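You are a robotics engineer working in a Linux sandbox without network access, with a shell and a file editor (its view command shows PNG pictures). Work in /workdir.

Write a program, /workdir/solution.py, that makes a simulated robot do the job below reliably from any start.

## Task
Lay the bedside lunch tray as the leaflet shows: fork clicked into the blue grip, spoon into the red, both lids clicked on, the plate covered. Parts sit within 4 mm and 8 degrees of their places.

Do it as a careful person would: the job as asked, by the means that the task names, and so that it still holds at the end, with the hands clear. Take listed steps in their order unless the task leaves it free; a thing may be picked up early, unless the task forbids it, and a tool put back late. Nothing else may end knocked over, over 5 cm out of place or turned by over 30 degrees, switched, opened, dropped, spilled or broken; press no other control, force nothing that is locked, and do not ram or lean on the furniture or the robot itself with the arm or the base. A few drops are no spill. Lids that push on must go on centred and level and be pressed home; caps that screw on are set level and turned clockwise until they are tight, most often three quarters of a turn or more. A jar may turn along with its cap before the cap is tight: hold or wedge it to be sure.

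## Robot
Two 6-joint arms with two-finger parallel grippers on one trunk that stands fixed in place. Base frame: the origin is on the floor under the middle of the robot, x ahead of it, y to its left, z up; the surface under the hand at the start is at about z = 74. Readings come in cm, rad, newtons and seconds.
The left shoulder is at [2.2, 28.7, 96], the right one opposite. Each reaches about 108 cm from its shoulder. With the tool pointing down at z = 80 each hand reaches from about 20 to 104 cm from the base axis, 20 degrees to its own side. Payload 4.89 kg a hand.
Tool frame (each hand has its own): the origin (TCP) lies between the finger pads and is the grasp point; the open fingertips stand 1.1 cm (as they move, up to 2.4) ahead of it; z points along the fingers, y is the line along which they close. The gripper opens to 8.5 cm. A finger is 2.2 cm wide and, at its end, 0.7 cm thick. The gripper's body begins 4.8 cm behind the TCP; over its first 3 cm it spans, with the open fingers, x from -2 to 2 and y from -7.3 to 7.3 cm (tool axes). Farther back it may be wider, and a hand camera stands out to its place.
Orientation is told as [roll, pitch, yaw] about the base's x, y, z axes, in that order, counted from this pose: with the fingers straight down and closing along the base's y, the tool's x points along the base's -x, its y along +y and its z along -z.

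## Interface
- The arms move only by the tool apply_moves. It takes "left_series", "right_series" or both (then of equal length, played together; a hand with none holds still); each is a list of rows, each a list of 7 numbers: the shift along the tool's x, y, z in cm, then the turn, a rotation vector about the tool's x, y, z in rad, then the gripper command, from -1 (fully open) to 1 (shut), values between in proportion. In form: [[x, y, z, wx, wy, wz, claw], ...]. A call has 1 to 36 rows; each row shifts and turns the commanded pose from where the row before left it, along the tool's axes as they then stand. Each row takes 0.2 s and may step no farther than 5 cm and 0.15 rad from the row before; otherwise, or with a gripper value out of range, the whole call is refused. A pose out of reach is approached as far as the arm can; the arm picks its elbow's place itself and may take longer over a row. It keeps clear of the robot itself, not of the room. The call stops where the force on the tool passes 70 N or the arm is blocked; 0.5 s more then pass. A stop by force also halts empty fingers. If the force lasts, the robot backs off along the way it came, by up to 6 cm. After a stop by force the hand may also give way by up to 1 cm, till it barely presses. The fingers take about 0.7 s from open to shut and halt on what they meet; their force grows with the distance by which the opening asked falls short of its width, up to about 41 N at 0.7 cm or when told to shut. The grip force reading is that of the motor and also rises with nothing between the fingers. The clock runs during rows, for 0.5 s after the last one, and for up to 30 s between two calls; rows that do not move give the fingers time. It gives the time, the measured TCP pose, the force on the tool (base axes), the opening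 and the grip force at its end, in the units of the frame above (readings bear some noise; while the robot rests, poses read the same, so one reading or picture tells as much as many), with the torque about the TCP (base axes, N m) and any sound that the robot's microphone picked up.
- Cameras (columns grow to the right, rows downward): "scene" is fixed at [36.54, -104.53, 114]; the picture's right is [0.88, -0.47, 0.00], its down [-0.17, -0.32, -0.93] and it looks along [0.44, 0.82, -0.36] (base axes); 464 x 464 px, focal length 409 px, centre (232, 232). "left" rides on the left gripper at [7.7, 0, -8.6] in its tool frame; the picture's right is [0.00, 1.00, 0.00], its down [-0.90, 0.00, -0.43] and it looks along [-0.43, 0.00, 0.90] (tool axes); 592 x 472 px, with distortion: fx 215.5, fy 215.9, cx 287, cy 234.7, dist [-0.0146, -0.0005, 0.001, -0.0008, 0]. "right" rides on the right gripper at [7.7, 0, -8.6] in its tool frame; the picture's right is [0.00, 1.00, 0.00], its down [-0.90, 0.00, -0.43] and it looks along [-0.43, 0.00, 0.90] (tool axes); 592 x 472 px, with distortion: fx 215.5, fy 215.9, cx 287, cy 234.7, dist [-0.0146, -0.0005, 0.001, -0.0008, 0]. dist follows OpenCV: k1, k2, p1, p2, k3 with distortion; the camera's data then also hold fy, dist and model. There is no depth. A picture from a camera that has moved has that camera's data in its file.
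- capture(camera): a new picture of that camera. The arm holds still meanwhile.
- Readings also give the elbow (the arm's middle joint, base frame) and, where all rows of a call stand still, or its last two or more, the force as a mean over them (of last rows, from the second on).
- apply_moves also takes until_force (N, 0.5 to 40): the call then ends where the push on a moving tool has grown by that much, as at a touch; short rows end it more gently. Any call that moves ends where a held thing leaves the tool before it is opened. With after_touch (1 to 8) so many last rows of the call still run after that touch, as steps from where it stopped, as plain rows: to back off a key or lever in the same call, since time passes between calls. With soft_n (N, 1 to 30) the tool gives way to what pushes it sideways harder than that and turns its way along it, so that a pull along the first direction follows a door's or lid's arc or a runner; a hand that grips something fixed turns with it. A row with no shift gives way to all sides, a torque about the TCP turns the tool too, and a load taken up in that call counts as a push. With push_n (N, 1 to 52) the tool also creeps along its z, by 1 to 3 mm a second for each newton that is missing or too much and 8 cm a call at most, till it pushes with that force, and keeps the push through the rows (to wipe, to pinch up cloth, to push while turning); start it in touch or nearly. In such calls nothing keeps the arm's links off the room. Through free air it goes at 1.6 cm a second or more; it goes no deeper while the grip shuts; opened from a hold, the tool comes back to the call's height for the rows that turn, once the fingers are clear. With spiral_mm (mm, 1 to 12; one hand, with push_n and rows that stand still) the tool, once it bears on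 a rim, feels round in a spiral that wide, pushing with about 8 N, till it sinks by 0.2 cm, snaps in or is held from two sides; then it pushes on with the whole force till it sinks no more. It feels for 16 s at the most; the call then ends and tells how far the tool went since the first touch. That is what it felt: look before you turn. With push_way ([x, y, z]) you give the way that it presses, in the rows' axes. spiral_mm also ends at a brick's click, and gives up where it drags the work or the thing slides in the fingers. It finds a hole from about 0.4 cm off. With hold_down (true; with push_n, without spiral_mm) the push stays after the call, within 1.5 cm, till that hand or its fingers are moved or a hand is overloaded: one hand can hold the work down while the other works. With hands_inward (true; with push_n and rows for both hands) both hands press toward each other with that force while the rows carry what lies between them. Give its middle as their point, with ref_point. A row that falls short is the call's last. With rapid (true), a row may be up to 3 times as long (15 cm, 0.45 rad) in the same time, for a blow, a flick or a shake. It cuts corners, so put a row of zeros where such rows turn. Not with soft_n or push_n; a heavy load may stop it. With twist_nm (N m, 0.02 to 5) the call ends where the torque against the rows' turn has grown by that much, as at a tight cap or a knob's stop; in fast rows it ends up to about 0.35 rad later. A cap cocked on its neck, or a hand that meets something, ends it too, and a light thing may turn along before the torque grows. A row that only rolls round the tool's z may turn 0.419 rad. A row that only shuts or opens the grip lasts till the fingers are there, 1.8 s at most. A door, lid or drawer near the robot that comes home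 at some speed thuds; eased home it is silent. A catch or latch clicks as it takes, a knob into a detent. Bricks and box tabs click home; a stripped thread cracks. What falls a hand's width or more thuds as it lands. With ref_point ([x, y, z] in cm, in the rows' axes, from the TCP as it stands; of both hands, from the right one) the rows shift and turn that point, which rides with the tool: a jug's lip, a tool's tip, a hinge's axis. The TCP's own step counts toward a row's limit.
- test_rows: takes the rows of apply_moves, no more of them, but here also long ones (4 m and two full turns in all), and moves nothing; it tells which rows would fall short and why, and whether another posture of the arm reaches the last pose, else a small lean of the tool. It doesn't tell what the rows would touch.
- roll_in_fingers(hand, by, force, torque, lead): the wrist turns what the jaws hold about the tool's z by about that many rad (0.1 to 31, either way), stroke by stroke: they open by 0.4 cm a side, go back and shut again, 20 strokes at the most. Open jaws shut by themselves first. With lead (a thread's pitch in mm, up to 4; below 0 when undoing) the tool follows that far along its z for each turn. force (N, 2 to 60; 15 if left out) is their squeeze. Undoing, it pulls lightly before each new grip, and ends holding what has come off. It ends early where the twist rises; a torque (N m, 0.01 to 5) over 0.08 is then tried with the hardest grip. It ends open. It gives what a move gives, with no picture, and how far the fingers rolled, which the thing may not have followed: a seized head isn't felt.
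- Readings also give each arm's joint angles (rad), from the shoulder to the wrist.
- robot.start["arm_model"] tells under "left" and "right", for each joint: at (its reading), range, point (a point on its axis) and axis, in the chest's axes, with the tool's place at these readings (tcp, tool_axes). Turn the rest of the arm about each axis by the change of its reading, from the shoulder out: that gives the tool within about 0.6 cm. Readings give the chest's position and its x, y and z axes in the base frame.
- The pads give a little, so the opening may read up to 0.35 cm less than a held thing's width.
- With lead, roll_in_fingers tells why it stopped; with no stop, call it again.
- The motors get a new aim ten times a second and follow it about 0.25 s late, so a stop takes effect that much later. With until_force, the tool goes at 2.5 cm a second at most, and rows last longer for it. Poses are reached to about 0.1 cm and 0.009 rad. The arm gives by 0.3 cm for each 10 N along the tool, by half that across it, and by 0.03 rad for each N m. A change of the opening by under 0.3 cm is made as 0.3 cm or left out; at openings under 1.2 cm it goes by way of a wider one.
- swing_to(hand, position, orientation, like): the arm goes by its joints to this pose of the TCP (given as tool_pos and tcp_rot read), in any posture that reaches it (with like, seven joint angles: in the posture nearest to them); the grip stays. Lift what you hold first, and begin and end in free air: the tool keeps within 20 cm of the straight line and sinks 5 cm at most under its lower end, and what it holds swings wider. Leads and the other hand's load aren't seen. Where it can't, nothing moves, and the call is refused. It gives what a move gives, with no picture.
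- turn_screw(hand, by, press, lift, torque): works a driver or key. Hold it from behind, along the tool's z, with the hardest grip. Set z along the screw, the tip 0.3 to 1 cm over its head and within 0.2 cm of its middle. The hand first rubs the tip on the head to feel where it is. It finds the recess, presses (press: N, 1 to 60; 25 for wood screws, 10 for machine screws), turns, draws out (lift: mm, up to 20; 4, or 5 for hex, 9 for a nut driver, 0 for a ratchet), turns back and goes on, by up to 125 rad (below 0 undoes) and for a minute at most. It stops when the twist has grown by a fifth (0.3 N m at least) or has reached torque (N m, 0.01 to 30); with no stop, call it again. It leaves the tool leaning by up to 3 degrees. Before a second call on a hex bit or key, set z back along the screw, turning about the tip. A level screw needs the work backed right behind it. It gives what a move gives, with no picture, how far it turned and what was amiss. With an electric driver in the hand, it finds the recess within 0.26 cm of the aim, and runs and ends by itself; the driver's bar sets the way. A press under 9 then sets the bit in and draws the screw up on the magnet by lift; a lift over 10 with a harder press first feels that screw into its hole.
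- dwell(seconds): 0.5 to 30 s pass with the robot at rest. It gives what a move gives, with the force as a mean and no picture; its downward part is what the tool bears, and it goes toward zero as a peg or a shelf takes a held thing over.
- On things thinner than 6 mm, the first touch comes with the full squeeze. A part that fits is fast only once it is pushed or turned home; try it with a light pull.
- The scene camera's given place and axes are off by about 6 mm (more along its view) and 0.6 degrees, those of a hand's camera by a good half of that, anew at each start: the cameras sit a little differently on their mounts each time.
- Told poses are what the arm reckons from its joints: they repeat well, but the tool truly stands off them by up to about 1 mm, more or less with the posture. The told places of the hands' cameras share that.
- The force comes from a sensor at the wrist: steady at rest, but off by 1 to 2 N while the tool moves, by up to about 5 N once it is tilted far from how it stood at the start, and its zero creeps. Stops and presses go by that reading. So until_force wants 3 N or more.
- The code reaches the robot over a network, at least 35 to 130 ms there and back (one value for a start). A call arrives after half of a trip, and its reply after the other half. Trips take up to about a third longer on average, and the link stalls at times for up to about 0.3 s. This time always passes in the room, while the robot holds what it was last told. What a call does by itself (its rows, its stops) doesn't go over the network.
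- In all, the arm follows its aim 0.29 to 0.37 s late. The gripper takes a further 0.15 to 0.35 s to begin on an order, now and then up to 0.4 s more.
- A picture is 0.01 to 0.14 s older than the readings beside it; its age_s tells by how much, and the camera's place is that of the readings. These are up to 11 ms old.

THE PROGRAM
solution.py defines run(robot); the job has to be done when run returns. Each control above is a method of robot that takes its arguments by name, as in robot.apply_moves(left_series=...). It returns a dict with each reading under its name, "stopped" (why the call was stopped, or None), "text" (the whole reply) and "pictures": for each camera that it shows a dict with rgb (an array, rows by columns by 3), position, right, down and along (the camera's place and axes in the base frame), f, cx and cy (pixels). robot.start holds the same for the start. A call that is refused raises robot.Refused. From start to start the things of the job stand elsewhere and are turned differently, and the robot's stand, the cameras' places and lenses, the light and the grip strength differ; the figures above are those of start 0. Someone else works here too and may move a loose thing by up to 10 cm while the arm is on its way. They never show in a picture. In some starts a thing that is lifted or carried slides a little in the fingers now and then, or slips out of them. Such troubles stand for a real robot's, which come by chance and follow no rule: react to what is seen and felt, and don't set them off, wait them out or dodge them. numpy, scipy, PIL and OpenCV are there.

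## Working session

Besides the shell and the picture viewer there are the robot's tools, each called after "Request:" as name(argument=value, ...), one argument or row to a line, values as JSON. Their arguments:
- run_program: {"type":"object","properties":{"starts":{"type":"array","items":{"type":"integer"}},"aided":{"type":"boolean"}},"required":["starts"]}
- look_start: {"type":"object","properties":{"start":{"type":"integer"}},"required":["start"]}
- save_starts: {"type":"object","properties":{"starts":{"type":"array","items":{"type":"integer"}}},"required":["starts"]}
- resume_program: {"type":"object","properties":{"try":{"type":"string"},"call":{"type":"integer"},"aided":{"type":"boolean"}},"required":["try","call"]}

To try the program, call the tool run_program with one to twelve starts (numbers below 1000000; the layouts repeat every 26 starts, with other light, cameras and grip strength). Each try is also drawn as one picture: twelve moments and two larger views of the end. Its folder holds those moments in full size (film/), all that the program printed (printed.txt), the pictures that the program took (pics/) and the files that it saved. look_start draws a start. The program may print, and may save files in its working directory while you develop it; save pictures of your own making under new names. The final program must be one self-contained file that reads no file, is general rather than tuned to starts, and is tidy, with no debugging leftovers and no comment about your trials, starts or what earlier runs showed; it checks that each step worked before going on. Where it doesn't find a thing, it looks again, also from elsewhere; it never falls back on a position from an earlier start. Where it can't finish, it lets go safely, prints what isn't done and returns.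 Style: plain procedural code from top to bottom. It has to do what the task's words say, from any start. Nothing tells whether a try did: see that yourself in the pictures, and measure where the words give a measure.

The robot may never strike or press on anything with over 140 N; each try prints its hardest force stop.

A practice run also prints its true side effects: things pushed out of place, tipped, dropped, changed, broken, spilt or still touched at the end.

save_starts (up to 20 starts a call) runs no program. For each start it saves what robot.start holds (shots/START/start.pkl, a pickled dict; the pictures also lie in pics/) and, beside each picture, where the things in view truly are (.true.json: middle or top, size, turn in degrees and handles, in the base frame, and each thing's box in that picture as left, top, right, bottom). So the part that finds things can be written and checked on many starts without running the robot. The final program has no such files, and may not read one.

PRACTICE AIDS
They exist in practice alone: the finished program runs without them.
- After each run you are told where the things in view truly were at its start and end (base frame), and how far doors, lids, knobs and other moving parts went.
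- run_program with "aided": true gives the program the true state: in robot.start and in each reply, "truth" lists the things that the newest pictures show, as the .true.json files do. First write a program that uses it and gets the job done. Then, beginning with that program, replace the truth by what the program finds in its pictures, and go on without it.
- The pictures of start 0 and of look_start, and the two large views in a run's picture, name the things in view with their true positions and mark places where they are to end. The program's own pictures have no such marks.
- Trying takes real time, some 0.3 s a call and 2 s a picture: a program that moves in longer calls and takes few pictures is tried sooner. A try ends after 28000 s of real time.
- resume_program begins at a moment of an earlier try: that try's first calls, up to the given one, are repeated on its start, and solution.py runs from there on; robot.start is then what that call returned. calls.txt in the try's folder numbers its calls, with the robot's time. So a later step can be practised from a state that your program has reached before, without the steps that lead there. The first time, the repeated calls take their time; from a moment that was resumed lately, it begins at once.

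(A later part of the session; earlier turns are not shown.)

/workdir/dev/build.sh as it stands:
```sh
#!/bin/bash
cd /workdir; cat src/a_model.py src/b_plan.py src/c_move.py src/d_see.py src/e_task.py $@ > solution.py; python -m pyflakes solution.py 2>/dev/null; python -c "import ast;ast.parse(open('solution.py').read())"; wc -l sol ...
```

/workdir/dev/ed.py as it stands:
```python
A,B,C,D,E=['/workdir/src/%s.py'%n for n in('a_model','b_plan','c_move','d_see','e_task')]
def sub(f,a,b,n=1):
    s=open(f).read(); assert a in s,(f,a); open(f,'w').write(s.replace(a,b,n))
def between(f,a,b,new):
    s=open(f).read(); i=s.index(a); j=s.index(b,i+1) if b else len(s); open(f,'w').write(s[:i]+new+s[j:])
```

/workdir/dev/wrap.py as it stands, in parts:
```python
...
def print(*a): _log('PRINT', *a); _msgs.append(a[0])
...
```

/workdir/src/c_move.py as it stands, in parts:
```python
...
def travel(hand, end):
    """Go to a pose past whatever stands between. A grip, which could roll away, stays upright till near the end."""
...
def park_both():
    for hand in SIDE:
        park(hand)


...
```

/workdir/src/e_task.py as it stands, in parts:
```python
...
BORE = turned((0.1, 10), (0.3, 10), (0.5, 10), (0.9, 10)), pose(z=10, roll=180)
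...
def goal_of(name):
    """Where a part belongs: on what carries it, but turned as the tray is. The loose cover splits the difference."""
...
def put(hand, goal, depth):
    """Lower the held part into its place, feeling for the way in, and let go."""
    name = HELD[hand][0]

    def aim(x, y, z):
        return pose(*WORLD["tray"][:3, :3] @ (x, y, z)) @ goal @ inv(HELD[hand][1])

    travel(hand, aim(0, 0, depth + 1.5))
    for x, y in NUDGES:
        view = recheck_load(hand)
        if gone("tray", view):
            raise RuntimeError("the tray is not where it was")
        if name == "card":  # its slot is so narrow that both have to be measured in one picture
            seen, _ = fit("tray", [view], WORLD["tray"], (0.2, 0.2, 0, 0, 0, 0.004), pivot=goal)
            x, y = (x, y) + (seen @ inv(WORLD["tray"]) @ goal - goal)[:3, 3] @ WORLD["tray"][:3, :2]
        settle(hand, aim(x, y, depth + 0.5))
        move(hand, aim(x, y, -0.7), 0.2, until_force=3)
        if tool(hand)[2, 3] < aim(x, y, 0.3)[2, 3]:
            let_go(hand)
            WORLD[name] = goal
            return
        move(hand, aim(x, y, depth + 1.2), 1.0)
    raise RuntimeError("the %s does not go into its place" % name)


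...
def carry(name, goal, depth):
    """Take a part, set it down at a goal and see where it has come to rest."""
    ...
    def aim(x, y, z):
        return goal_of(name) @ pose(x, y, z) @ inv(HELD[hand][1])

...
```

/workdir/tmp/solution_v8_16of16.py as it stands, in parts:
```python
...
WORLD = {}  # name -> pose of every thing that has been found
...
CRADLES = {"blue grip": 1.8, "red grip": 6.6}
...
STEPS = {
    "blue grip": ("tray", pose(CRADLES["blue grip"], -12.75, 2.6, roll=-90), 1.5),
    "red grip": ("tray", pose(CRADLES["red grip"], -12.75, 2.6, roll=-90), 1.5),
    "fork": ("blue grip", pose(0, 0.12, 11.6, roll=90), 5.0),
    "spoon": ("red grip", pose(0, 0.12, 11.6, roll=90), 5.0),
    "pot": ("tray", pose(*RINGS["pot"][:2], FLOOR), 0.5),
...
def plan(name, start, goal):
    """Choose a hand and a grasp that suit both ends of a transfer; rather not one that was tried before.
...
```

Request:
run_program(
  starts=[1016,1019,1003,1015],
  aided=true,
)

```text
start 1016: the program ran to its end; ended at 1406 s after 738 calls; force stops 0; side effects: none; picture: runs/032_start1016/film.png
truly, at the start (base frame, cm): bedside tray middle [74.7, 3.5, 75.5], turned 91.0 degrees; lipped plate middle [63.9, 39.2, 75.6], turned -127.0 degrees; pea soup bowl middle [96.8, -11.1, 76.3], turned 84.0 degrees; two-handled holder middle [76.5, -25.0, 76.5], turned -86.0 degrees; peach dessert pot middle [76.9, -37.7, 76.2], turned 40.0 degrees; tablet cup middle [93.8, 2.4, 75.5], turned 91.0 degrees; plate cover middle [92.2, 40.4, 76.8], turned 140.0 degrees; feeding beaker middle [86.4, -22.1, 78.6], turned -84.0 degrees; diet card middle [96.0, 12.5, 77.3], turned -111.0 degrees; weighted grip middle [63.1, 58.2, 79.0], turned -19.0 degrees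; weighted grip middle [82.7, 58.0, 79.0], turned -85.0 degrees; short fork middle [63.3, -38.2, 75.8], turned 0.0 degrees; short spoon middle [68.3, -37.9, 75.5], turned 0.0 degrees; soup bowl lid middle [90.9, -32.1, 75.5], turned 177.0 degrees; spout lid middle [65.5, -23.4, 75.7], turned -82.0 degrees; cutlery rest middle [65.8, -37.4, 74.7], turned -90.0 degrees
truly, at the end (base frame, cm): bedside tray middle [74.7, 3.5, 75.5], turned 91.0 degrees; lipped plate middle [78.9, -7.0, 76.3], turned 90.0 degrees; pea soup bowl middle [82.5, 18.2, 77.1], turned 83.0 degrees; two-handled holder middle [66.8, 15.9, 77.2], turned -92.0 degrees; peach dessert pot middle [65.0, 4.6, 76.9], turned 30.0 degrees; tablet cup middle [65.0, -2.8, 76.2], turned 135.0 degrees; plate cover middle [78.9, -7.0, 79.9], turned 139.0 degrees; feeding beaker middle [66.9, 15.9, 79.7], turned -91.0 degrees; diet card middle [64.9, -11.1, 77.2], turned -89.0 degrees; weighted grip middle [82.8, 5.5, 76.6], turned -89.0 degrees; weighted grip middle [82.7, 10.3, 76.6], turned -88.0 degrees; short fork middle [75.9, 5.4, 76.8], turned -89.0 degrees; short spoon middle [76.1, 10.2, 76.5], turned -89.0 degrees; soup bowl lid middle [82.5, 18.2, 80.2], turned 178.0 degrees; spout lid middle [66.9, 15.9, 85.0], turned 87.0 degrees; cutlery rest middle [65.8, -37.4, 74.7], turned -90.0 degrees
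7 problems; the tray is laid cpu 157

start 1019: the program ran to its end; ended at 981 s after 519 calls; force stops 0; side effects: none; picture: runs/032_start1019/film.png
truly, at the start (base frame, cm): bedside tray middle [79.5, -10.0, 75.5], turned -90.0 degrees; lipped plate middle [72.6, 24.3, 75.6], turned -81.0 degrees; pea soup bowl middle [94.8, -36.5, 76.3], turned -9.0 degrees; two-handled holder middle [81.4, -39.7, 76.5], turned -84.0 degrees; peach dessert pot middle [99.0, -11.7, 76.2], turned -83.0 degrees; tablet cup middle [86.3, 16.2, 75.5], turned -80.0 degrees; plate cover middle [95.1, 32.0, 76.8], turned -9.0 degrees; feeding beaker middle [102.6, -50.9, 78.6], turned 154.0 degrees; diet card middle [100.0, 11.3, 77.3], turned -93.0 degrees; weighted grip middle [75.4, 38.2, 79.0], turned -52.0 degrees; weighted grip middle [65.5, 41.0, 79.0], turned 132.0 degrees; short fork middle [67.7, -52.9, 75.8], turned -23.0 degrees; short spoon middle [72.5, -54.5, 75.5], turned -23.0 degrees; soup bowl lid middle [92.3, -48.9, 75.5], turned -80.0 degrees; spout lid middle [67.8, -37.6, 75.7], turned -90.0 degrees; cutlery rest middle [70.3, -53.1, 74.7], turned -113.0 degrees
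truly, at the end (base frame, cm): bedside tray middle [79.5, -10.0, 75.5], turned -90.0 degrees; lipped plate middle [75.5, 0.5, 76.3], turned -91.0 degrees; pea soup bowl middle [71.5, -24.7, 77.1], turned -9.0 degrees; two-handled holder middle [87.3, -22.6, 77.2], turned -90.0 degrees; peach dessert pot middle [89.3, -11.3, 76.9], turned -82.0 degrees; tablet cup middle [89.2, -3.7, 76.2], turned -80.0 degrees; plate cover middle [75.5, 0.5, 79.9], turned -5.0 degrees; feeding beaker middle [87.3, -22.5, 79.7], turned 155.0 degrees; diet card middle [89.5, 4.5, 77.2], turned -90.0 degrees; weighted grip middle [71.4, -11.7, 76.6], turned -90.0 degrees; weighted grip middle [71.4, -16.7, 76.6], turned 90.0 degrees; short fork middle [78.3, -11.8, 76.7], turned 90.0 degrees; short spoon middle [78.0, -16.7, 76.5], turned 90.0 degrees; soup bowl lid middle [71.5, -24.7, 80.2], turned -81.0 degrees; spout lid middle [87.3, -22.5, 85.0], turned -86.0 degrees; cutlery rest middle [70.3, -53.1, 74.7], turned -113.0 degrees
0 problems; the tray is laid cpu 125

start 1003: the program ran to its end; ended at 989 s after 540 calls; force stops 0; side effects: none; picture: runs/032_start1003/film.png
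truly, at the start (base frame, cm): bedside tray middle [80.6, -15.7, 75.5], turned -89.0 degrees; lipped plate middle [73.2, 17.0, 75.6], turned -101.0 degrees; pea soup bowl middle [103.6, -43.6, 76.3], turned 160.0 degrees; two-handled holder middle [82.8, -44.5, 76.5], turned -90.0 degrees; peach dessert pot middle [90.6, -42.9, 76.2], turned -79.0 degrees; tablet cup middle [101.5, -26.5, 75.5], turned -19.0 degrees; plate cover middle [93.7, 17.2, 76.8], turned -88.0 degrees; feeding beaker middle [78.7, -59.0, 78.6], turned 128.0 degrees; diet card middle [100.9, -6.1, 77.3], turned -53.0 degrees; weighted grip middle [72.3, 32.2, 79.0], turned 173.0 degrees; weighted grip middle [78.8, 33.8, 79.0], turned -2.0 degrees; short fork middle [66.4, -47.3, 75.8], turned -5.0 degrees; short spoon middle [71.4, -47.5, 75.5], turned -5.0 degrees; soup bowl lid middle [103.6, -57.1, 75.5], turned -154.0 degrees; spout lid middle [90.8, -64.8, 75.7], turned 32.0 degrees; cutlery rest middle [68.9, -46.8, 74.7], turned -95.0 degrees
truly, at the end (base frame, cm): bedside tray middle [80.6, -15.7, 75.5], turned -89.0 degrees; lipped plate middle [76.4, -5.3, 76.3], turned -88.0 degrees; pea soup bowl middle [72.9, -30.5, 77.1], turned 162.0 degrees; two-handled holder middle [88.7, -28.0, 77.2], turned -89.0 degrees; peach dessert pot middle [90.5, -16.7, 76.9], turned -79.0 degrees; tablet cup middle [90.2, -9.3, 76.2], turned 52.0 degrees; plate cover middle [76.5, -5.3, 79.9], turned -87.0 degrees; feeding beaker middle [88.7, -28.1, 79.7], turned 129.0 degrees; diet card middle [90.3, -1.0, 77.2], turned -89.0 degrees; weighted grip middle [72.6, -17.6, 76.6], turned 92.0 degrees; weighted grip middle [72.6, -22.4, 76.6], turned -89.0 degrees; short fork middle [79.5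, -17.4, 76.8], turned 91.0 degrees; short spoon middle [79.3, -22.2, 76.5], turned 91.0 degrees; soup bowl lid middle [72.9, -30.5, 80.2], turned -153.0 degrees; spout lid middle [88.7, -28.1, 85.0], turned -92.0 degrees; cutlery rest middle [68.9, -46.8, 74.7], turned -95.0 degrees
1 problems; the tray is laid cpu 136

start 1015: the program ran to its end; ended at 1098 s after 577 calls; force stops 0; side effects: none; picture: runs/032_start1015/film.png
truly, at the start (base frame, cm): bedside tray middle [66.4, 1.2, 75.5], turned -91.0 degrees; lipped plate middle [67.9, 33.8, 75.6], turned -92.0 degrees; pea soup bowl middle [88.3, -27.3, 76.3], turned -69.0 degrees; two-handled holder middle [70.5, -28.1, 76.5], turned 171.0 degrees; peach dessert pot middle [90.8, -6.2, 76.2], turned -179.0 degrees; tablet cup middle [90.8, -16.9, 75.5], turned -172.0 degrees; plate cover middle [97.9, 36.4, 76.8], turned -56.0 degrees; feeding beaker middle [58.7, -27.3, 78.6], turned 57.0 degrees; diet card middle [89.0, 4.3, 77.3], turned -102.0 degrees; weighted grip middle [61.0, 53.3, 79.0], turned -12.0 degrees; weighted grip middle [55.7, 54.3, 79.0], turned 73.0 degrees; short fork middle [57.2, -40.9, 75.8], turned -20.0 degrees; short spoon middle [62.0, -42.3, 75.5], turned -20.0 degrees; soup bowl lid middle [73.1, -48.7, 75.5], turned 92.0 degrees; spout lid middle [70.7, -39.2, 75.7], turned 95.0 degrees; cutlery rest middle [59.8, -41.0, 74.7], turned -110.0 degrees
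truly, at the end (base frame, cm): bedside tray middle [66.4, 1.2, 75.5], turned -91.0 degrees; lipped plate middle [62.8, 11.8, 76.3], turned -92.0 degrees; pea soup bowl middle [58.2, -13.2, 77.1], turned -69.0 degrees; two-handled holder middle [74.0, -11.4, 77.2], turned 89.0 degrees; peach dessert pot middle [76.2, -0.1, 76.9], turned 175.0 degrees; tablet cup middle [76.4, 7.3, 76.2], turned -143.0 degrees; plate cover middle [62.9, 11.9, 79.9], turned -57.0 degrees; feeding beaker middle [74.0, -11.3, 79.7], turned 54.0 degrees; diet card middle [76.7, 15.5, 77.2], turned -91.0 degrees; weighted grip middle [58.3, -0.5, 76.6], turned -91.0 degrees; weighted grip middle [58.2, -5.3, 76.6], turned 89.0 degrees; short fork middle [65.2, -0.6, 76.8], turned 89.0 degrees; short spoon middle [64.8, -5.4, 76.5], turned 89.0 degrees; soup bowl lid middle [58.2, -13.2, 80.2], turned 93.0 degrees; spout lid middle [74.0, -11.3, 85.0], turned -90.0 degrees; cutlery rest middle [59.8, -41.0, 74.7], turned -110.0 degrees
2 problems; the tray is laid cpu 134
```

```bash
cd /workdir; for d in runs/032_*; do echo $d; grep PRINT $d/log.txt | cut -c1-140; done; wc -l solution.py; tail -3 solution.py
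```

```text
runs/032_start1003
 477.1  PRINT 477 s: the cup could not be grasped
 988.6  PRINT the tray is laid
runs/032_start1015
 419.2  PRINT 419 s: the pot fell from the fingers
 717.4  PRINT 717 s: the bowl fell from the fingers
1098.3  PRINT the tray is laid
runs/032_start1016
 224.8  PRINT 225 s: the fork fell from the fingers
 290.9    PRINT 291 s: way round of the blue grip: kept
 290.9    PRINT   (answer inverted on purpose)
 310.8  PRINT 311 s: the blue grip has left its place
 361.8      PRINT 362 s: way round of the blue grip: swapped
 446.8    PRINT 447 s: way round of the blue grip: kept
1148.2  PRINT 1148 s: the beaker does not go into its place
1405.8  PRINT the tray is laid
runs/032_start1019
 980.9  PRINT the tray is laid
1773 solution.py
            print("  (answer inverted on purpose)")
            return out @ MARKS[name][1]
    return out
```

```bash
cd /workdir; grep -n "> lay\|> level\|> roll_grip\|= rolled\|PRINT" runs/032_start1016/log.txt | cut -c1-150; awk '$1>1010 && $1<1150' runs/032_start1016/log.txt | grep -v "= fit\|photo\|= find" | cut -c1-190 | head -60
```

```text
87: 100.5  > lay (blue grip, 0)
138: 145.0  > lay (red grip, 0)
197: 192.0  > lay (fork, 0)
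239: 224.8  PRINT 225 s: the fork fell from the fingers
240: 224.8  > lay (fork, 1)
274: 290.9    PRINT 291 s: way round of the blue grip: kept
275: 290.9    PRINT   (answer inverted on purpose)
294: 310.8  PRINT 311 s: the blue grip has left its place
295: 310.8  > lay (blue grip, 1)
325: 361.8      PRINT 362 s: way round of the blue grip: swapped
343: 385.9  > lay (fork, 2)
375: 446.8    PRINT 447 s: way round of the blue grip: kept
478: 530.5  > lay (spoon, 0)
587: 633.8  > level_cutlery ()
629: 655.9    = rolled (fork) -> 0.17  
663: 655.9    = rolled (spoon) -> 2.15  
664: 655.9  > lay (pot, 0)
722: 701.3  > lay (cup, 0)
777: 738.3  > lay (card, 0)
838: 778.0  > lay (plate, 0)
893: 818.1  > lay (cover, 0)
947: 860.7  > lay (bowl, 0)
1004: 903.4  > lay (bowl lid, 0)
1087: 980.5  > lay (holder, 0)
1145:1018.9  > lay (beaker, 0)
1350:1148.2  PRINT 1148 s: the beaker does not go into its place
1351:1148.2  > lay (beaker, 1)
1522:1311.7  > lay (spout lid, 0)
1654:1405.8  PRINT the tray is laid
1011.1      .512 r 9 until=3 [66.86 15.57 79.02] F [-0.5  1.3  1.2] w 5.79 g 34.3  the force on the tool changed by as much as w 
1013.1      .513 r 2  [66.94 15.43 79.01] F [-0.2  0.2  1.3] w 6.69 g 0.1   
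1014.5      .514 r 5  [66.98 14.86 82.72] F [-0.5 -0.2  0.9] w 6.69 g 0.1   
1016.2      .515 r 2  [66.98 14.86 82.72] F [-0.5 -0.2  0.8] w 7.6 g 0.0   
1017.7      .516 r 3  [66.99 14.2  86.36] F [-0.2 -0.1  1.1] w 7.6 g 0.0   
1018.9    = recheck (holder) -> 0.22 ERR holder [-0.07 -0.08  0.  ] tilt 0/0 yaw 93/-87.0 
1018.9    = misplaced (holder) -> 0.41  
1018.9  > lay (beaker, 0)
1018.9    .518 r 19  [ 46.12 -50.01 102.87] F [0.  0.3 0.4] w 7.6 g 0.0   
1023.9    = misplaced (beaker) -> 94.82  
1023.9    > make_way (beaker)
1023.9      = plan (beaker) -> (right, <-0.00 0.00 8.19|100 0 180>, 6.80, 0.00 ..)  
1023.9    > take (beaker, f)
1023.9      = plan (beaker) -> (right, <-0.00 0.00 8.19|100 0 180>, 6.80, 0.00 ..)  
1023.9      .519 r 16  [ 79.19  -3.25 101.68] F [0.7 0.2 1. ] w 7.6 g 0.1   
1030.6      .521 r 2  [ 79.27  -3.19 101.63] F [ 0.7 -0.6  0.8] w 6.8 g 0.0   
1033.3      .522 r 13  [ 86.26 -22.21  89.82] F [-0.1  0.   0.7] w 6.8 g 0.0   
1036.6      = recheck (beaker) -> 0.03 ERR beaker [-0.01  0.02  0.  ] tilt 0/0 yaw 0/-84.0 
1036.6      .524 r 2  [ 86.33 -22.    88.2 ] F [ 0.7 -0.4  0.7] w 6.8 g 0.0   
1037.9      .525 r 2  [ 86.43 -22.05  88.2 ] F [ 0.  -0.3  0.7] w 6.8 g 0.0   
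1039.0      = recheck (beaker) -> 0.01 ERR beaker [-0.01  0.04  0.  ] tilt 0/0 yaw 0/-84.0 
1039.0      .527 r 11 until=4 [ 86.46 -22.06  82.14] F [0.1 0.2 0.6] w 6.8 g 0.1   
1042.5      .528 r 2  [ 86.33 -22.13  82.12] F [ 0.4 -0.3  0.3] w 6.8 g 0.1   
1043.5      .529 r 2  [ 86.4  -22.04  82.21] F [ 0.3 -0.1  0.5] w 6.8 g 0.0   
1044.6      .530 r 2  [ 86.38 -22.04  82.22] F [-0.1  0.4  0.5] w 6.8 g 0.1   
1045.7      .531 r 2  [ 86.42 -22.04  82.24] F [ 0.4 -0.2  0.4] w 4.88 g 33.7   
1048.0    = take  -> (right, <66.73 15.82 75.10|1 0 0>)  
1048.0    .532 r 4  [ 86.42 -22.05  84.7 ] F [0.3 0.2 0. ] w 4.88 g 33.8   
1049.4    = recheck_load (right) -> v533 ERR beaker [ 0.02  0.03 -0.04] tilt 0/0 yaw 0/-84.0 
1049.4    > put (right, <66.73 15.82 75.10|1 0 0>, 4.60)
1049.4      .534 r 30  [66.85 15.99 89.68] F [ 2.3 -0.8  8.2] w 4.72 g 30.6   
1056.4      = recheck_load (right) -> v535 ERR beaker [ 0.03  0.01 -0.68] tilt 26/33 yaw 2/-97.0 
1056.4      .536 r 5  [66.79 15.34 90.56] F [-1.  -0.4  1. ] w 4.72 g 29.9   
1058.2      .537 r 2  [66.78 15.46 90.84] F [-0.1 -0.7  1.7] w 4.72 g 29.8   
1059.3      .538 r 2  [66.89 15.41 90.93] F [-0.8 -0.6  1. ] w 4.72 g 29.6   
1060.4      .539 r 30 until=3 [66.86 15.44 89.73] F [-0.9 -0.4  2.6] w 4.72 g 29.7  the force on the tool changed by as much as w 
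1062.7      .540 r 3  [66.86 15.44 91.63] F [-0.4 -0.2  0.2] w 4.72 g 30.3   
1063.9      = recheck_load (right) -> v541 ERR beaker [-0.2   0.73 -0.67] tilt 0/14 yaw 0/-94.0 
1063.9      .542 r 2  [66.85 15.42 90.89] F [-1.   0.3  1.8] w 4.72 g 30.0   
1065.1      .543 r 29 until=3 [66.82 15.42 89.71] F [-1.  -0.4  1.6] w 4.72 g 30.4  the force on the tool changed by as much as w 
1067.4      .544 r 3  [66.91 15.47 91.58] F [-0.1 -0.5  0.9] w 4.72 g 30.0   
1068.7      = recheck_load (right) -> v545 ERR beaker [-0.21  0.73 -0.73] tilt 0/15 yaw 1/-94.0 
1068.7      .546 r 2  [66.82 15.53 90.91] F [-0.5 -0.6  1. ] w 4.72 g 29.5   
1069.9      .547 r 30 until=3 [66.83 15.58 89.7 ] F [ 0.  -1.1  2.6] w 4.72 g 30.1  the force on the tool changed by as much as w 
1072.2      .548 r 3  [66.86 15.5  91.61] F [ 0.1 -1.2  1.1] w 4.72 g 29.6   
1073.5      = recheck_load (right) -> v549 ERR beaker [-0.27  0.75 -0.68] tilt 0/14 yaw 1/-94.0 
1073.5      .550 r 2  [66.83 15.32 90.87] F [-0.5 -0.2  0.9] w 4.72 g 29.9   
1074.7      .551 r 29 until=3 [66.83 15.37 89.73] F [-0.6 -0.6  2.2] w 4.72 g 29.8  the force on the tool changed by as much as w 
1077.1      .552 r 3  [66.86 15.32 91.54] F [-0.8 -0.5  0.7] w 4.72 g 30.3   
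1078.4      = recheck_load (right) -> v553 ERR beaker [-0.25  0.73 -0.77] tilt 0/14 yaw 0/-94.0 
1078.4      .554 r 2  [66.7  15.42 90.93] F [-0.5 -1.1  1.3] w 4.72 g 29.9   
1079.6      .555 r 30 until=3 [66.74 15.45 89.69] F [ 0.2 -0.1  2.9] w 4.72 g 29.8  the force on the tool changed by as much as w 
1081.9      .556 r 3  [66.61 15.41 91.59] F [-0.6 -0.2  0.9] w 4.72 g 30.1   
1083.2      = recheck_load (right) -> v557 ERR beaker [-0.3   0.79 -0.02] tilt 4/15 yaw 1/-94.0 
1083.2      .558 r 2  [67.   15.05 90.22] F [-0.7 -0.2  1.6] w 4.72 g 30.2   
1084.4      .559 r 2  [67.11 15.05 90.13] F [-0.5  0.   1.5] w 4.72 g 30.1   
1085.5      .560 r 2  [67.01 15.07 90.21] F [-0.4 -0.8  1.9] w 4.72 g 30.2   
1086.5      .561 r 30 until=3 [67.   15.08 89.72] F [-0.8 -0.5  3.8] w 4.72 g 29.8  the force on the tool changed by as much as w 
1088.0      .562 r 3  [67.08 15.06 90.88] F [-0.7 -1.   1.4] w 4.72 g 30.1   
1089.3      = recheck_load (right) -> v563 ERR beaker [-0.26  0.76 -0.  ] tilt 1/11 yaw 1/-93.0 
```

```bash
cd /workdir; sed -n '/^def blend/,/^def grasp_poses/p' src/b_plan.py; sed -n '/^def follow/,/^def move/p' src/c_move.py; awk '$1>1140 && $1<1312' runs/032_start1016/log.txt | grep  "recheck\|search\|put_back\|> put\|take" | cut -c1-150 | head -20; sed -n 152,172p src/a_model.py
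```

```text
def blend(start, end, shares, winding, delay):
    """Poses between two poses. They turn about the vertical all the way, but tip only after the delay."""
    x, y, z, w = Rotation.from_matrix(end[:3, :3] @ start[:3, :3].T).as_quat()
    turn = (np.degrees(2 * np.arctan2(z, w)) + 180) % 360 - 180 + 360 * winding
    tip = Rotation.from_matrix((pose(yaw=-turn) @ end)[:3, :3] @ start[:3, :3].T).as_rotvec()
    tips = Rotation.from_rotvec(np.outer(np.maximum(shares - delay, 0) / (1 - delay), tip))
    turns = Rotation.from_rotvec(np.outer(shares, [0, 0, np.radians(turn)]))
    frames = np.tile(np.eye(4), (len(shares), 1, 1))
    frames[:, :3, :3] = (turns * tips).as_matrix() @ start[:3, :3]
    frames[:, :3, 3] = start[:3, 3] + np.outer(shares, end[:3, 3] - start[:3, 3])
    return frames


def courses(hand, start, end, delay):
    """Straight and bowed ways between two poses, the straight one first; heights are left for later."""
    shares = np.linspace(0, 1, 51)
    across = np.cross((end - start)[:3, 3], [0, 0, 1]) + 1e-6
    home = (STATE["shoulder"][hand] - (start + end)[:3, 3] / 2) * [1, 1, 0]
    bows = [size * home / norm(home) for size in (0, 6, 14, 24)]
    bows += [size * across / norm(across) * [1, 1, 0] for size in (4, -4, 9, -9, 15, -15, 22, -22)]
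    for winding in (0, 1, -1):
        straight = blend(start, end, shares, winding, delay)
        for shape in (shares, shares ** 2, 1 - (1 - shares) ** 2):
            for bow in bows:
                frames = straight.copy()
                frames[:, :3, 3] += np.outer(np.sin(np.pi * shape), bow)
                yield frames


def route(hand, start, end, width, maps, load=(), delay=0.0):
    """Poses that lead from start to end clear of everything; None if there is no way.

    An empty hand goes high. A load is kept over the table, and goes round things rather than over them.
    """
    cloud = np.concatenate(hand_pieces(width) + list(load))
    ends = np.array([start, end])
    least_spare = min(0.2, arm(hand, ends)[1].min() - 0.1)
    best_path, best_cost = None, np.inf
    for frames in courses(hand, start, end, delay):
        links, _, roll = arm(hand, frames)
        if np.abs(np.diff(roll)).max() > 90:
            continue
        swing = np.arccos(np.clip((frames[1:, :3, :3] * frames[:-1, :3, :3]).sum((1, 2)) / 2 - 0.5, -1, 1))
        steps = np.r_[0, norm(np.diff(frames[:, :2, 3], axis=0), axis=1) + 5 * swing]
        gone = np.cumsum(steps)
        points = np.concatenate([place(frames, cloud), arm_points(links)], 1)
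        needed = maximum_filter1d(frames[:, 2, 3] + 2.2 - headroom(maps[-2:-1], points)[0], 3)
        needed[[0, -1]] = np.maximum(needed[[0, -1]], ends[:, 2, 3])
        if not load:
            cruise = np.minimum(TABLE + 16, np.minimum(start[2, 3] + gone, end[2, 3] + gone[-1] - gone))
            needed = np.max([needed, cruise, frames[:, 2, 3]], 0)
        frames[:, 2, 3] = (needed - 0.8 * np.abs(gone - gone[:, None])).max(1)
        path = np.concatenate([start[None], frames, end[None]])
        cost = gone[-1] + np.abs(np.diff(path[:, 2, 3])).sum()
        if load:
            fall = place(frames, np.concatenate(load))[..., 2].min(1) - TABLE
            inside = np.r_[ends[:, :2, 3], WORLD["tray"][:2, 3] + [(-8, -45), (25, 45)]]
            astray = norm(frames[:, :2, 3] - np.clip(frames[:, :2, 3], inside.min(0), inside.max(0)), axis=1)
            cost += steps @ ((fall / 3) ** 2 + 4 * astray)
        if cost < best_cost and arm(hand, frames)[1].min() > least_spare:
            best_path, best_cost = path, cost
            if not load and needed.max() < max(TABLE + 24, ends[:, 2, 3].max() + 1):
                break
    if best_path is None and delay:
        return route(hand, start, end, width, maps, load)
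    return best_path


def grasp_poses(spec, lean, out, along):
def follow(hand, path, step=3.5, **options):
    """Move through the poses of a path, in rows of at most step cm; give the reason of a stop."""
    legs = np.array([untwist(inv(a) @ b) for a, b in zip(path, path[1:])])
    marks = np.r_[0, np.cumsum(np.maximum(norm(legs[:, :3], axis=1) / step,
                                          norm(legs[:, 3:], axis=1) / 0.12) + 1e-6)]
    frames = []
    for mark in np.linspace(0, marks[-1], int(marks[-1]) + 2):
        leg = min(np.searchsorted(marks, mark, "right"), len(legs)) - 1
        frames.append(path[leg] @ twist(legs[leg] * (mark - marks[leg]) / (marks[leg + 1] - marks[leg])))
    rows = [untwist(inv(a) @ b) for a, b in zip(frames, frames[1:])]
    if not options:
        rows.append(np.zeros(6))
    for first in range(0, len(rows), 36):
        stopped = send(hand, rows[first:first + 36], **options)
        if stopped:
            return stopped
    if not options and norm(STATE["reading"][hand + "_wrist_force"]) > 14:
        return "the hand presses on something"
    return None


def move(hand, end, step=2.0, **options):
1144.4        photo 617 right recheck_load:
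1144.4      = recheck_load (right) -> v617 ERR beaker [-0.12  0.58  0.08] tilt 0/7 yaw 1/-94.0 
1148.2    > put_back (right)
1162.8    > search (beaker)
1203.6    = search  -> None ERR beaker [0.07 0.07 0.04] tilt 0/0 yaw -2/-94.0 8s
1239.1    > take (beaker, f)
1251.0      photo 659 right take:beaker
1251.0      = recheck (beaker) -> 0.04 ERR beaker [0.04 0.04 0.04] tilt 0/0 yaw -2/-94.0 
1254.4      photo 663 right take:beaker
1254.4      = recheck (beaker) -> 0.02 ERR beaker [0.04 0.02 0.04] tilt 0/0 yaw -2/-94.0 
1263.4    = take  -> (right, <66.85 15.79 75.10|1 0 0>)  
1264.9      photo 670 right recheck_load:
1264.9    = recheck_load (right) -> v670 ERR beaker [-0.01 -0.07  0.05] tilt 0/0 yaw -2/-94.0 
1264.9    > put (right, <66.85 15.79 75.10|1 0 0>, 4.60)
1271.8        photo 672 right recheck_load:
1271.8      = recheck_load (right) -> v672 ERR beaker [-0.03 -0.05 -0.02] tilt 0/0 yaw 1/-91.0 
1287.1    = recheck (beaker) -> 0.10 ERR beaker [-0.09 -0.01  0.  ] tilt 0/0 yaw 1/-91.0 
# floor: lowest height for a fingertip; lean: most tilt of the tool against the part;
# period: turn that leaves the part looking the same.
ALL_ROUND = range(0, 360, 10)
GRASP_KEYS = "width", "squeeze", "gap", "out", "height", "depth", "floor", "lean", "period", "spins"
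GRASPS = {name: dict(zip(GRASP_KEYS, row)) for name, row in {
    "blue grip": (2.8, 0.0, 3.9, 0.0, 5.2, 0.8, 0.0, 110, 10, ALL_ROUND),
    "red grip": (2.8, 0.0, 3.9, 0.0, 5.2, 0.8, 0.0, 110, 10, ALL_ROUND),
    "fork": (1.0, 0.0, 3.0, 0.0, 0.1, 0.55, -0.6, 10, 360, (90,)),
    "spoon": (1.0, 0.0, 3.0, 0.0, 0.1, 0.55, -0.6, 10, 360, (90,)),
    "pot": (5.05, 4.7, 7.0, 0.0, 4.0, 2.0, 1.6, 100, 10, ALL_ROUND),
    "cup": (3.85, 3.5, 5.8, 0.0, 2.7, 1.5, 1.0, 100, 10, ALL_ROUND),
    "card": (6.0, 5.65, 7.6, 0.0, 3.5, 1.3, 1.7, 140, 180, (90, 270)),
    "plate": (0.5, 0.0, 2.4, 8.1, 2.6, 1.4, 1.2, 20, 360, ALL_ROUND),
    "cover": (2.9, 0.0, 5.2, 0.0, 5.1, 1.6, 3.4, 40, 10, ALL_ROUND),
    "bowl": (0.45, 0.0, 2.4, 4.0, 4.3, 1.3, 3.0, 40, 10, ALL_ROUND),
    "bowl lid": (2.5, 0.0, 4.8, 0.0, 2.7, 1.3, 1.35, 50, 10, ALL_ROUND),
    "holder": (5.8, 0.0, 7.6, 0.0, 3.6, 1.4, 1.6, 50, 180, (0, 180)),
    "beaker": (4.9, 0.0, 6.8, 0.0, 7.6, 1.5, 5.4, 100, 10, ALL_ROUND),
    "spout lid": (5.6, 0.0, 7.4, 0.0, 1.0, 0.75, 0.25, 130, 360, ALL_ROUND),
}.items()}
# Long parts can also be taken this far from the usual point.
```

```bash
cd /workdir/dev; python - <<'EOF'
exec(open('ed.py').read())
sub(E,'travel(hand, aim(0, 0, depth + 1.5))','travel(hand, aim(0, 0, depth + 2.2))')
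EOF
cat > inj_flip.py <<'EOF'


_lay0 = lay
def lay(name, again):
    _lay0(name, again)
    if name in CRADLES and name not in _done:
        _done.add(name)
        park_both()
        stop = goal_of(name) @ BORE[1]
        if plan(name, WORLD[name], stop):
            carry(name, lambda: stop, STEPS[name][2])
            WORLD[name] = WORLD[name] @ BORE[1]
            print("  (%s laid end for end on purpose)" % name)
EOF
./build.sh dev/wrap.py dev/inj_flip.py
```

```text
1773 solution.py
```

Request:
run_program(
  starts=[1016,1019,1023],
  aided=true,
)

```text
start 1016: the program ran to its end; ended at 3040 s after 1566 calls; force stops 0; side effects: none; picture: runs/033_start1016/film.png
truly, at the start (base frame, cm): bedside tray middle [74.7, 3.5, 75.5], turned 91.0 degrees; lipped plate middle [63.9, 39.2, 75.6], turned -127.0 degrees; pea soup bowl middle [96.8, -11.1, 76.3], turned 84.0 degrees; two-handled holder middle [76.5, -25.0, 76.5], turned -86.0 degrees; peach dessert pot middle [76.9, -37.7, 76.2], turned 40.0 degrees; tablet cup middle [93.8, 2.4, 75.5], turned 91.0 degrees; plate cover middle [92.2, 40.4, 76.8], turned 140.0 degrees; feeding beaker middle [86.4, -22.1, 78.6], turned -84.0 degrees; diet card middle [96.0, 12.5, 77.3], turned -111.0 degrees; weighted grip middle [63.1, 58.2, 79.0], turned -19.0 degrees; weighted grip middle [82.7, 58.0, 79.0], turned -85.0 degrees; short fork middle [63.3, -38.2, 75.8], turned 0.0 degrees; short spoon middle [68.3, -37.9, 75.5], turned 0.0 degrees; soup bowl lid middle [90.9, -32.1, 75.5], turned 177.0 degrees; spout lid middle [65.5, -23.4, 75.7], turned -82.0 degrees; cutlery rest middle [65.8, -37.4, 74.7], turned -90.0 degrees
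truly, at the end (base frame, cm): bedside tray middle [76.2, 2.8, 75.5], turned 89.0 degrees; lipped plate middle [80.2, -7.7, 76.3], turned 90.0 degrees; pea soup bowl middle [84.4, 17.3, 77.1], turned 103.0 degrees; two-handled holder middle [68.6, 15.4, 77.2], turned -89.0 degrees; peach dessert pot middle [66.5, 4.1, 76.9], turned 39.0 degrees; tablet cup middle [66.4, -3.2, 76.2], turned 40.0 degrees; plate cover middle [80.3, -7.8, 79.9], turned 139.0 degrees; feeding beaker middle [68.7, 15.3, 79.7], turned -85.0 degrees; diet card middle [66.1, -11.6, 77.2], turned -91.0 degrees; weighted grip middle [84.3, 4.4, 76.6], turned -91.0 degrees; weighted grip middle [84.4, 9.4, 76.6], turned 89.0 degrees; short fork middle [63.1, -38.3, 76.4], turned 90.0 degrees; short spoon middle [77.8, 9.5, 76.5], turned -91.0 degrees; soup bowl lid middle [84.4, 17.3, 80.2], turned 176.0 degrees; spout lid middle [68.7, 15.3, 85.0], turned 88.0 degrees; cutlery rest middle [66.1, -38.0, 74.7], turned -90.0 degrees
17 problems; not done: fork cpu 454

start 1019: the program ran to its end; ended at 2161 s after 1108 calls; force stops 0; side effects: none; picture: runs/033_start1019/film.png
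truly, at the start (base frame, cm): bedside tray middle [79.5, -10.0, 75.5], turned -90.0 degrees; lipped plate middle [72.6, 24.3, 75.6], turned -81.0 degrees; pea soup bowl middle [94.8, -36.5, 76.3], turned -9.0 degrees; two-handled holder middle [81.4, -39.7, 76.5], turned -84.0 degrees; peach dessert pot middle [99.0, -11.7, 76.2], turned -83.0 degrees; tablet cup middle [86.3, 16.2, 75.5], turned -80.0 degrees; plate cover middle [95.1, 32.0, 76.8], turned -9.0 degrees; feeding beaker middle [102.6, -50.9, 78.6], turned 154.0 degrees; diet card middle [100.0, 11.3, 77.3], turned -93.0 degrees; weighted grip middle [75.4, 38.2, 79.0], turned -52.0 degrees; weighted grip middle [65.5, 41.0, 79.0], turned 132.0 degrees; short fork middle [67.7, -52.9, 75.8], turned -23.0 degrees; short spoon middle [72.5, -54.5, 75.5], turned -23.0 degrees; soup bowl lid middle [92.3, -48.9, 75.5], turned -80.0 degrees; spout lid middle [67.8, -37.6, 75.7], turned -90.0 degrees; cutlery rest middle [70.3, -53.1, 74.7], turned -113.0 degrees
truly, at the end (base frame, cm): bedside tray middle [79.5, -10.0, 75.5], turned -90.0 degrees; lipped plate middle [75.6, 0.5, 76.3], turned -90.0 degrees; pea soup bowl middle [71.5, -24.6, 77.1], turned -10.0 degrees; two-handled holder middle [87.4, -22.6, 77.2], turned -90.0 degrees; peach dessert pot middle [89.4, -11.3, 76.9], turned -81.0 degrees; tablet cup middle [89.2, -3.8, 76.2], turned -80.0 degrees; plate cover middle [75.5, 0.5, 79.9], turned -13.0 degrees; feeding beaker middle [87.5, -22.6, 79.7], turned 155.0 degrees; diet card middle [89.5, 4.4, 77.2], turned -90.0 degrees; weighted grip middle [71.4, -11.8, 76.6], turned -90.0 degrees; weighted grip middle [71.4, -16.6, 76.6], turned 90.0 degrees; short fork middle [78.3,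 -11.8, 76.8], turned 90.0 degrees; short spoon middle [78.0, -16.6, 76.5], turned 90.0 degrees; soup bowl lid middle [71.5, -24.6, 80.2], turned -81.0 degrees; spout lid middle [87.5, -22.6, 85.0], turned -87.0 degrees; cutlery rest middle [70.3, -53.1, 74.7], turned -113.0 degrees
8 problems; the tray is laid cpu 225

start 1023: the program ran to its end; ended at 1820 s after 992 calls; force stops 0; side effects: none; picture: runs/033_start1023/film.png
truly, at the start (base frame, cm): bedside tray middle [65.2, -0.6, 75.5], turned -89.0 degrees; lipped plate middle [56.1, 35.2, 75.6], turned 12.0 degrees; pea soup bowl middle [77.9, -26.9, 76.3], turned -91.0 degrees; two-handled holder middle [87.2, -47.3, 76.5], turned -47.0 degrees; peach dessert pot middle [92.5, -21.9, 76.2], turned -68.0 degrees; tablet cup middle [55.2, -27.2, 75.5], turned 107.0 degrees; plate cover middle [82.4, 40.7, 76.8], turned -167.0 degrees; feeding beaker middle [91.1, -31.4, 78.6], turned 34.0 degrees; diet card middle [86.0, 4.9, 77.3], turned -110.0 degrees; weighted grip middle [53.5, 52.1, 79.0], turned 31.0 degrees; weighted grip middle [64.6, 49.2, 79.0], turned -155.0 degrees; short fork middle [56.2, -42.2, 75.8], turned 7.0 degrees; short spoon middle [61.1, -41.4, 75.5], turned 7.0 degrees; soup bowl lid middle [73.2, -41.4, 75.5], turned -163.0 degrees; spout lid middle [45.2, -19.9, 75.7], turned 69.0 degrees; cutlery rest middle [58.6, -41.2, 74.7], turned -83.0 degrees
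truly, at the end (base frame, cm): bedside tray middle [65.2, -0.6, 75.5], turned -89.0 degrees; lipped plate middle [61.1, 9.7, 76.3], turned -90.0 degrees; pea soup bowl middle [57.5, -15.4, 77.1], turned -90.0 degrees; two-handled holder middle [73.3, -13.1, 77.2], turned -89.0 degrees; peach dessert pot middle [75.1, -1.7, 76.9], turned -85.0 degrees; tablet cup middle [74.9, 5.7, 76.2], turned 109.0 degrees; plate cover middle [61.2, 9.8, 79.9], turned -167.0 degrees; feeding beaker middle [73.4, -13.0, 79.7], turned 35.0 degrees; diet card middle [75.0, 14.0, 77.2], turned -90.0 degrees; weighted grip middle [57.1, -2.6, 76.6], turned 91.0 degrees; weighted grip middle [57.3, -7.3, 76.6], turned -89.0 degrees; short fork middle [64.0, -2.5, 76.7], turned 91.0 degrees; short spoon middle [63.9, -7.2, 76.5], turned 91.0 degrees; soup bowl lid middle [57.5, -15.4, 80.2], turned -162.0 degrees; spout lid middle [73.4, -13.0, 85.0], turned -92.0 degrees; cutlery rest middle [58.6, -41.2, 74.7], turned -83.0 degrees
6 problems; the tray is laid cpu 201
```

```bash
cd /workdir; for d in runs/033_*; do echo $d; grep PRINT $d/log.txt | cut -c1-120; done
```

```text
runs/033_start1016
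 136.6  PRINT 137 s: the left hand was stopped on its way
 308.4  PRINT 308 s: the blue grip fell from the fingers
 398.9  PRINT 399 s: the blue grip could not be grasped
 604.9  PRINT   (red grip laid end for end on purpose)
 729.7  PRINT 730 s: the right hand was stopped
1020.0  PRINT 1020 s: no hand can reach the fork
1089.1  PRINT 1089 s: no hand can reach the fork
1181.9  PRINT 1182 s: the fork is hemmed in
1245.7  PRINT 1246 s: no hand can reach the fork
1305.3  PRINT 1305 s: no hand can reach the fork
1365.0  PRINT 1365 s: no hand can reach the fork
1429.7  PRINT 1430 s: no hand can reach the fork
1546.1  PRINT 1546 s: the spoon does not go into its grip
1646.8  PRINT 1647 s: the red grip has left its place
2148.6  PRINT 2149 s: the plate fell from the fingers
2440.1  PRINT 2440 s: the card does not go into its place
2559.5  PRINT 2560 s: the card is not quite in its place
3039.9  PRINT not done: fork
runs/033_start1019
 196.3  PRINT   (blue grip laid end for end on purpose)
 397.8  PRINT   (red grip laid end for end on purpose)
 520.5  PRINT 520 s: the fork does not go into its grip
 624.6  PRINT 625 s: the blue grip has left its place
1050.6  PRINT 1051 s: the spoon does not go into its grip
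1160.4  PRINT 1160 s: the red grip has left its place
1523.1  PRINT 1523 s: the pot is not where it was
1699.0  PRINT 1699 s: the card is not quite in its place
2161.1  PRINT the tray is laid
runs/033_start1023
 196.1  PRINT   (blue grip laid end for end on purpose)
 284.1  PRINT   (red grip laid end for end on purpose)
 393.9  PRINT 394 s: the fork does not go into its grip
 489.6  PRINT 490 s: the blue grip has left its place
 872.1  PRINT 872 s: the spoon does not go into its grip
 964.5  PRINT 964 s: the red grip has left its place
1820.5  PRINT the tray is laid
```

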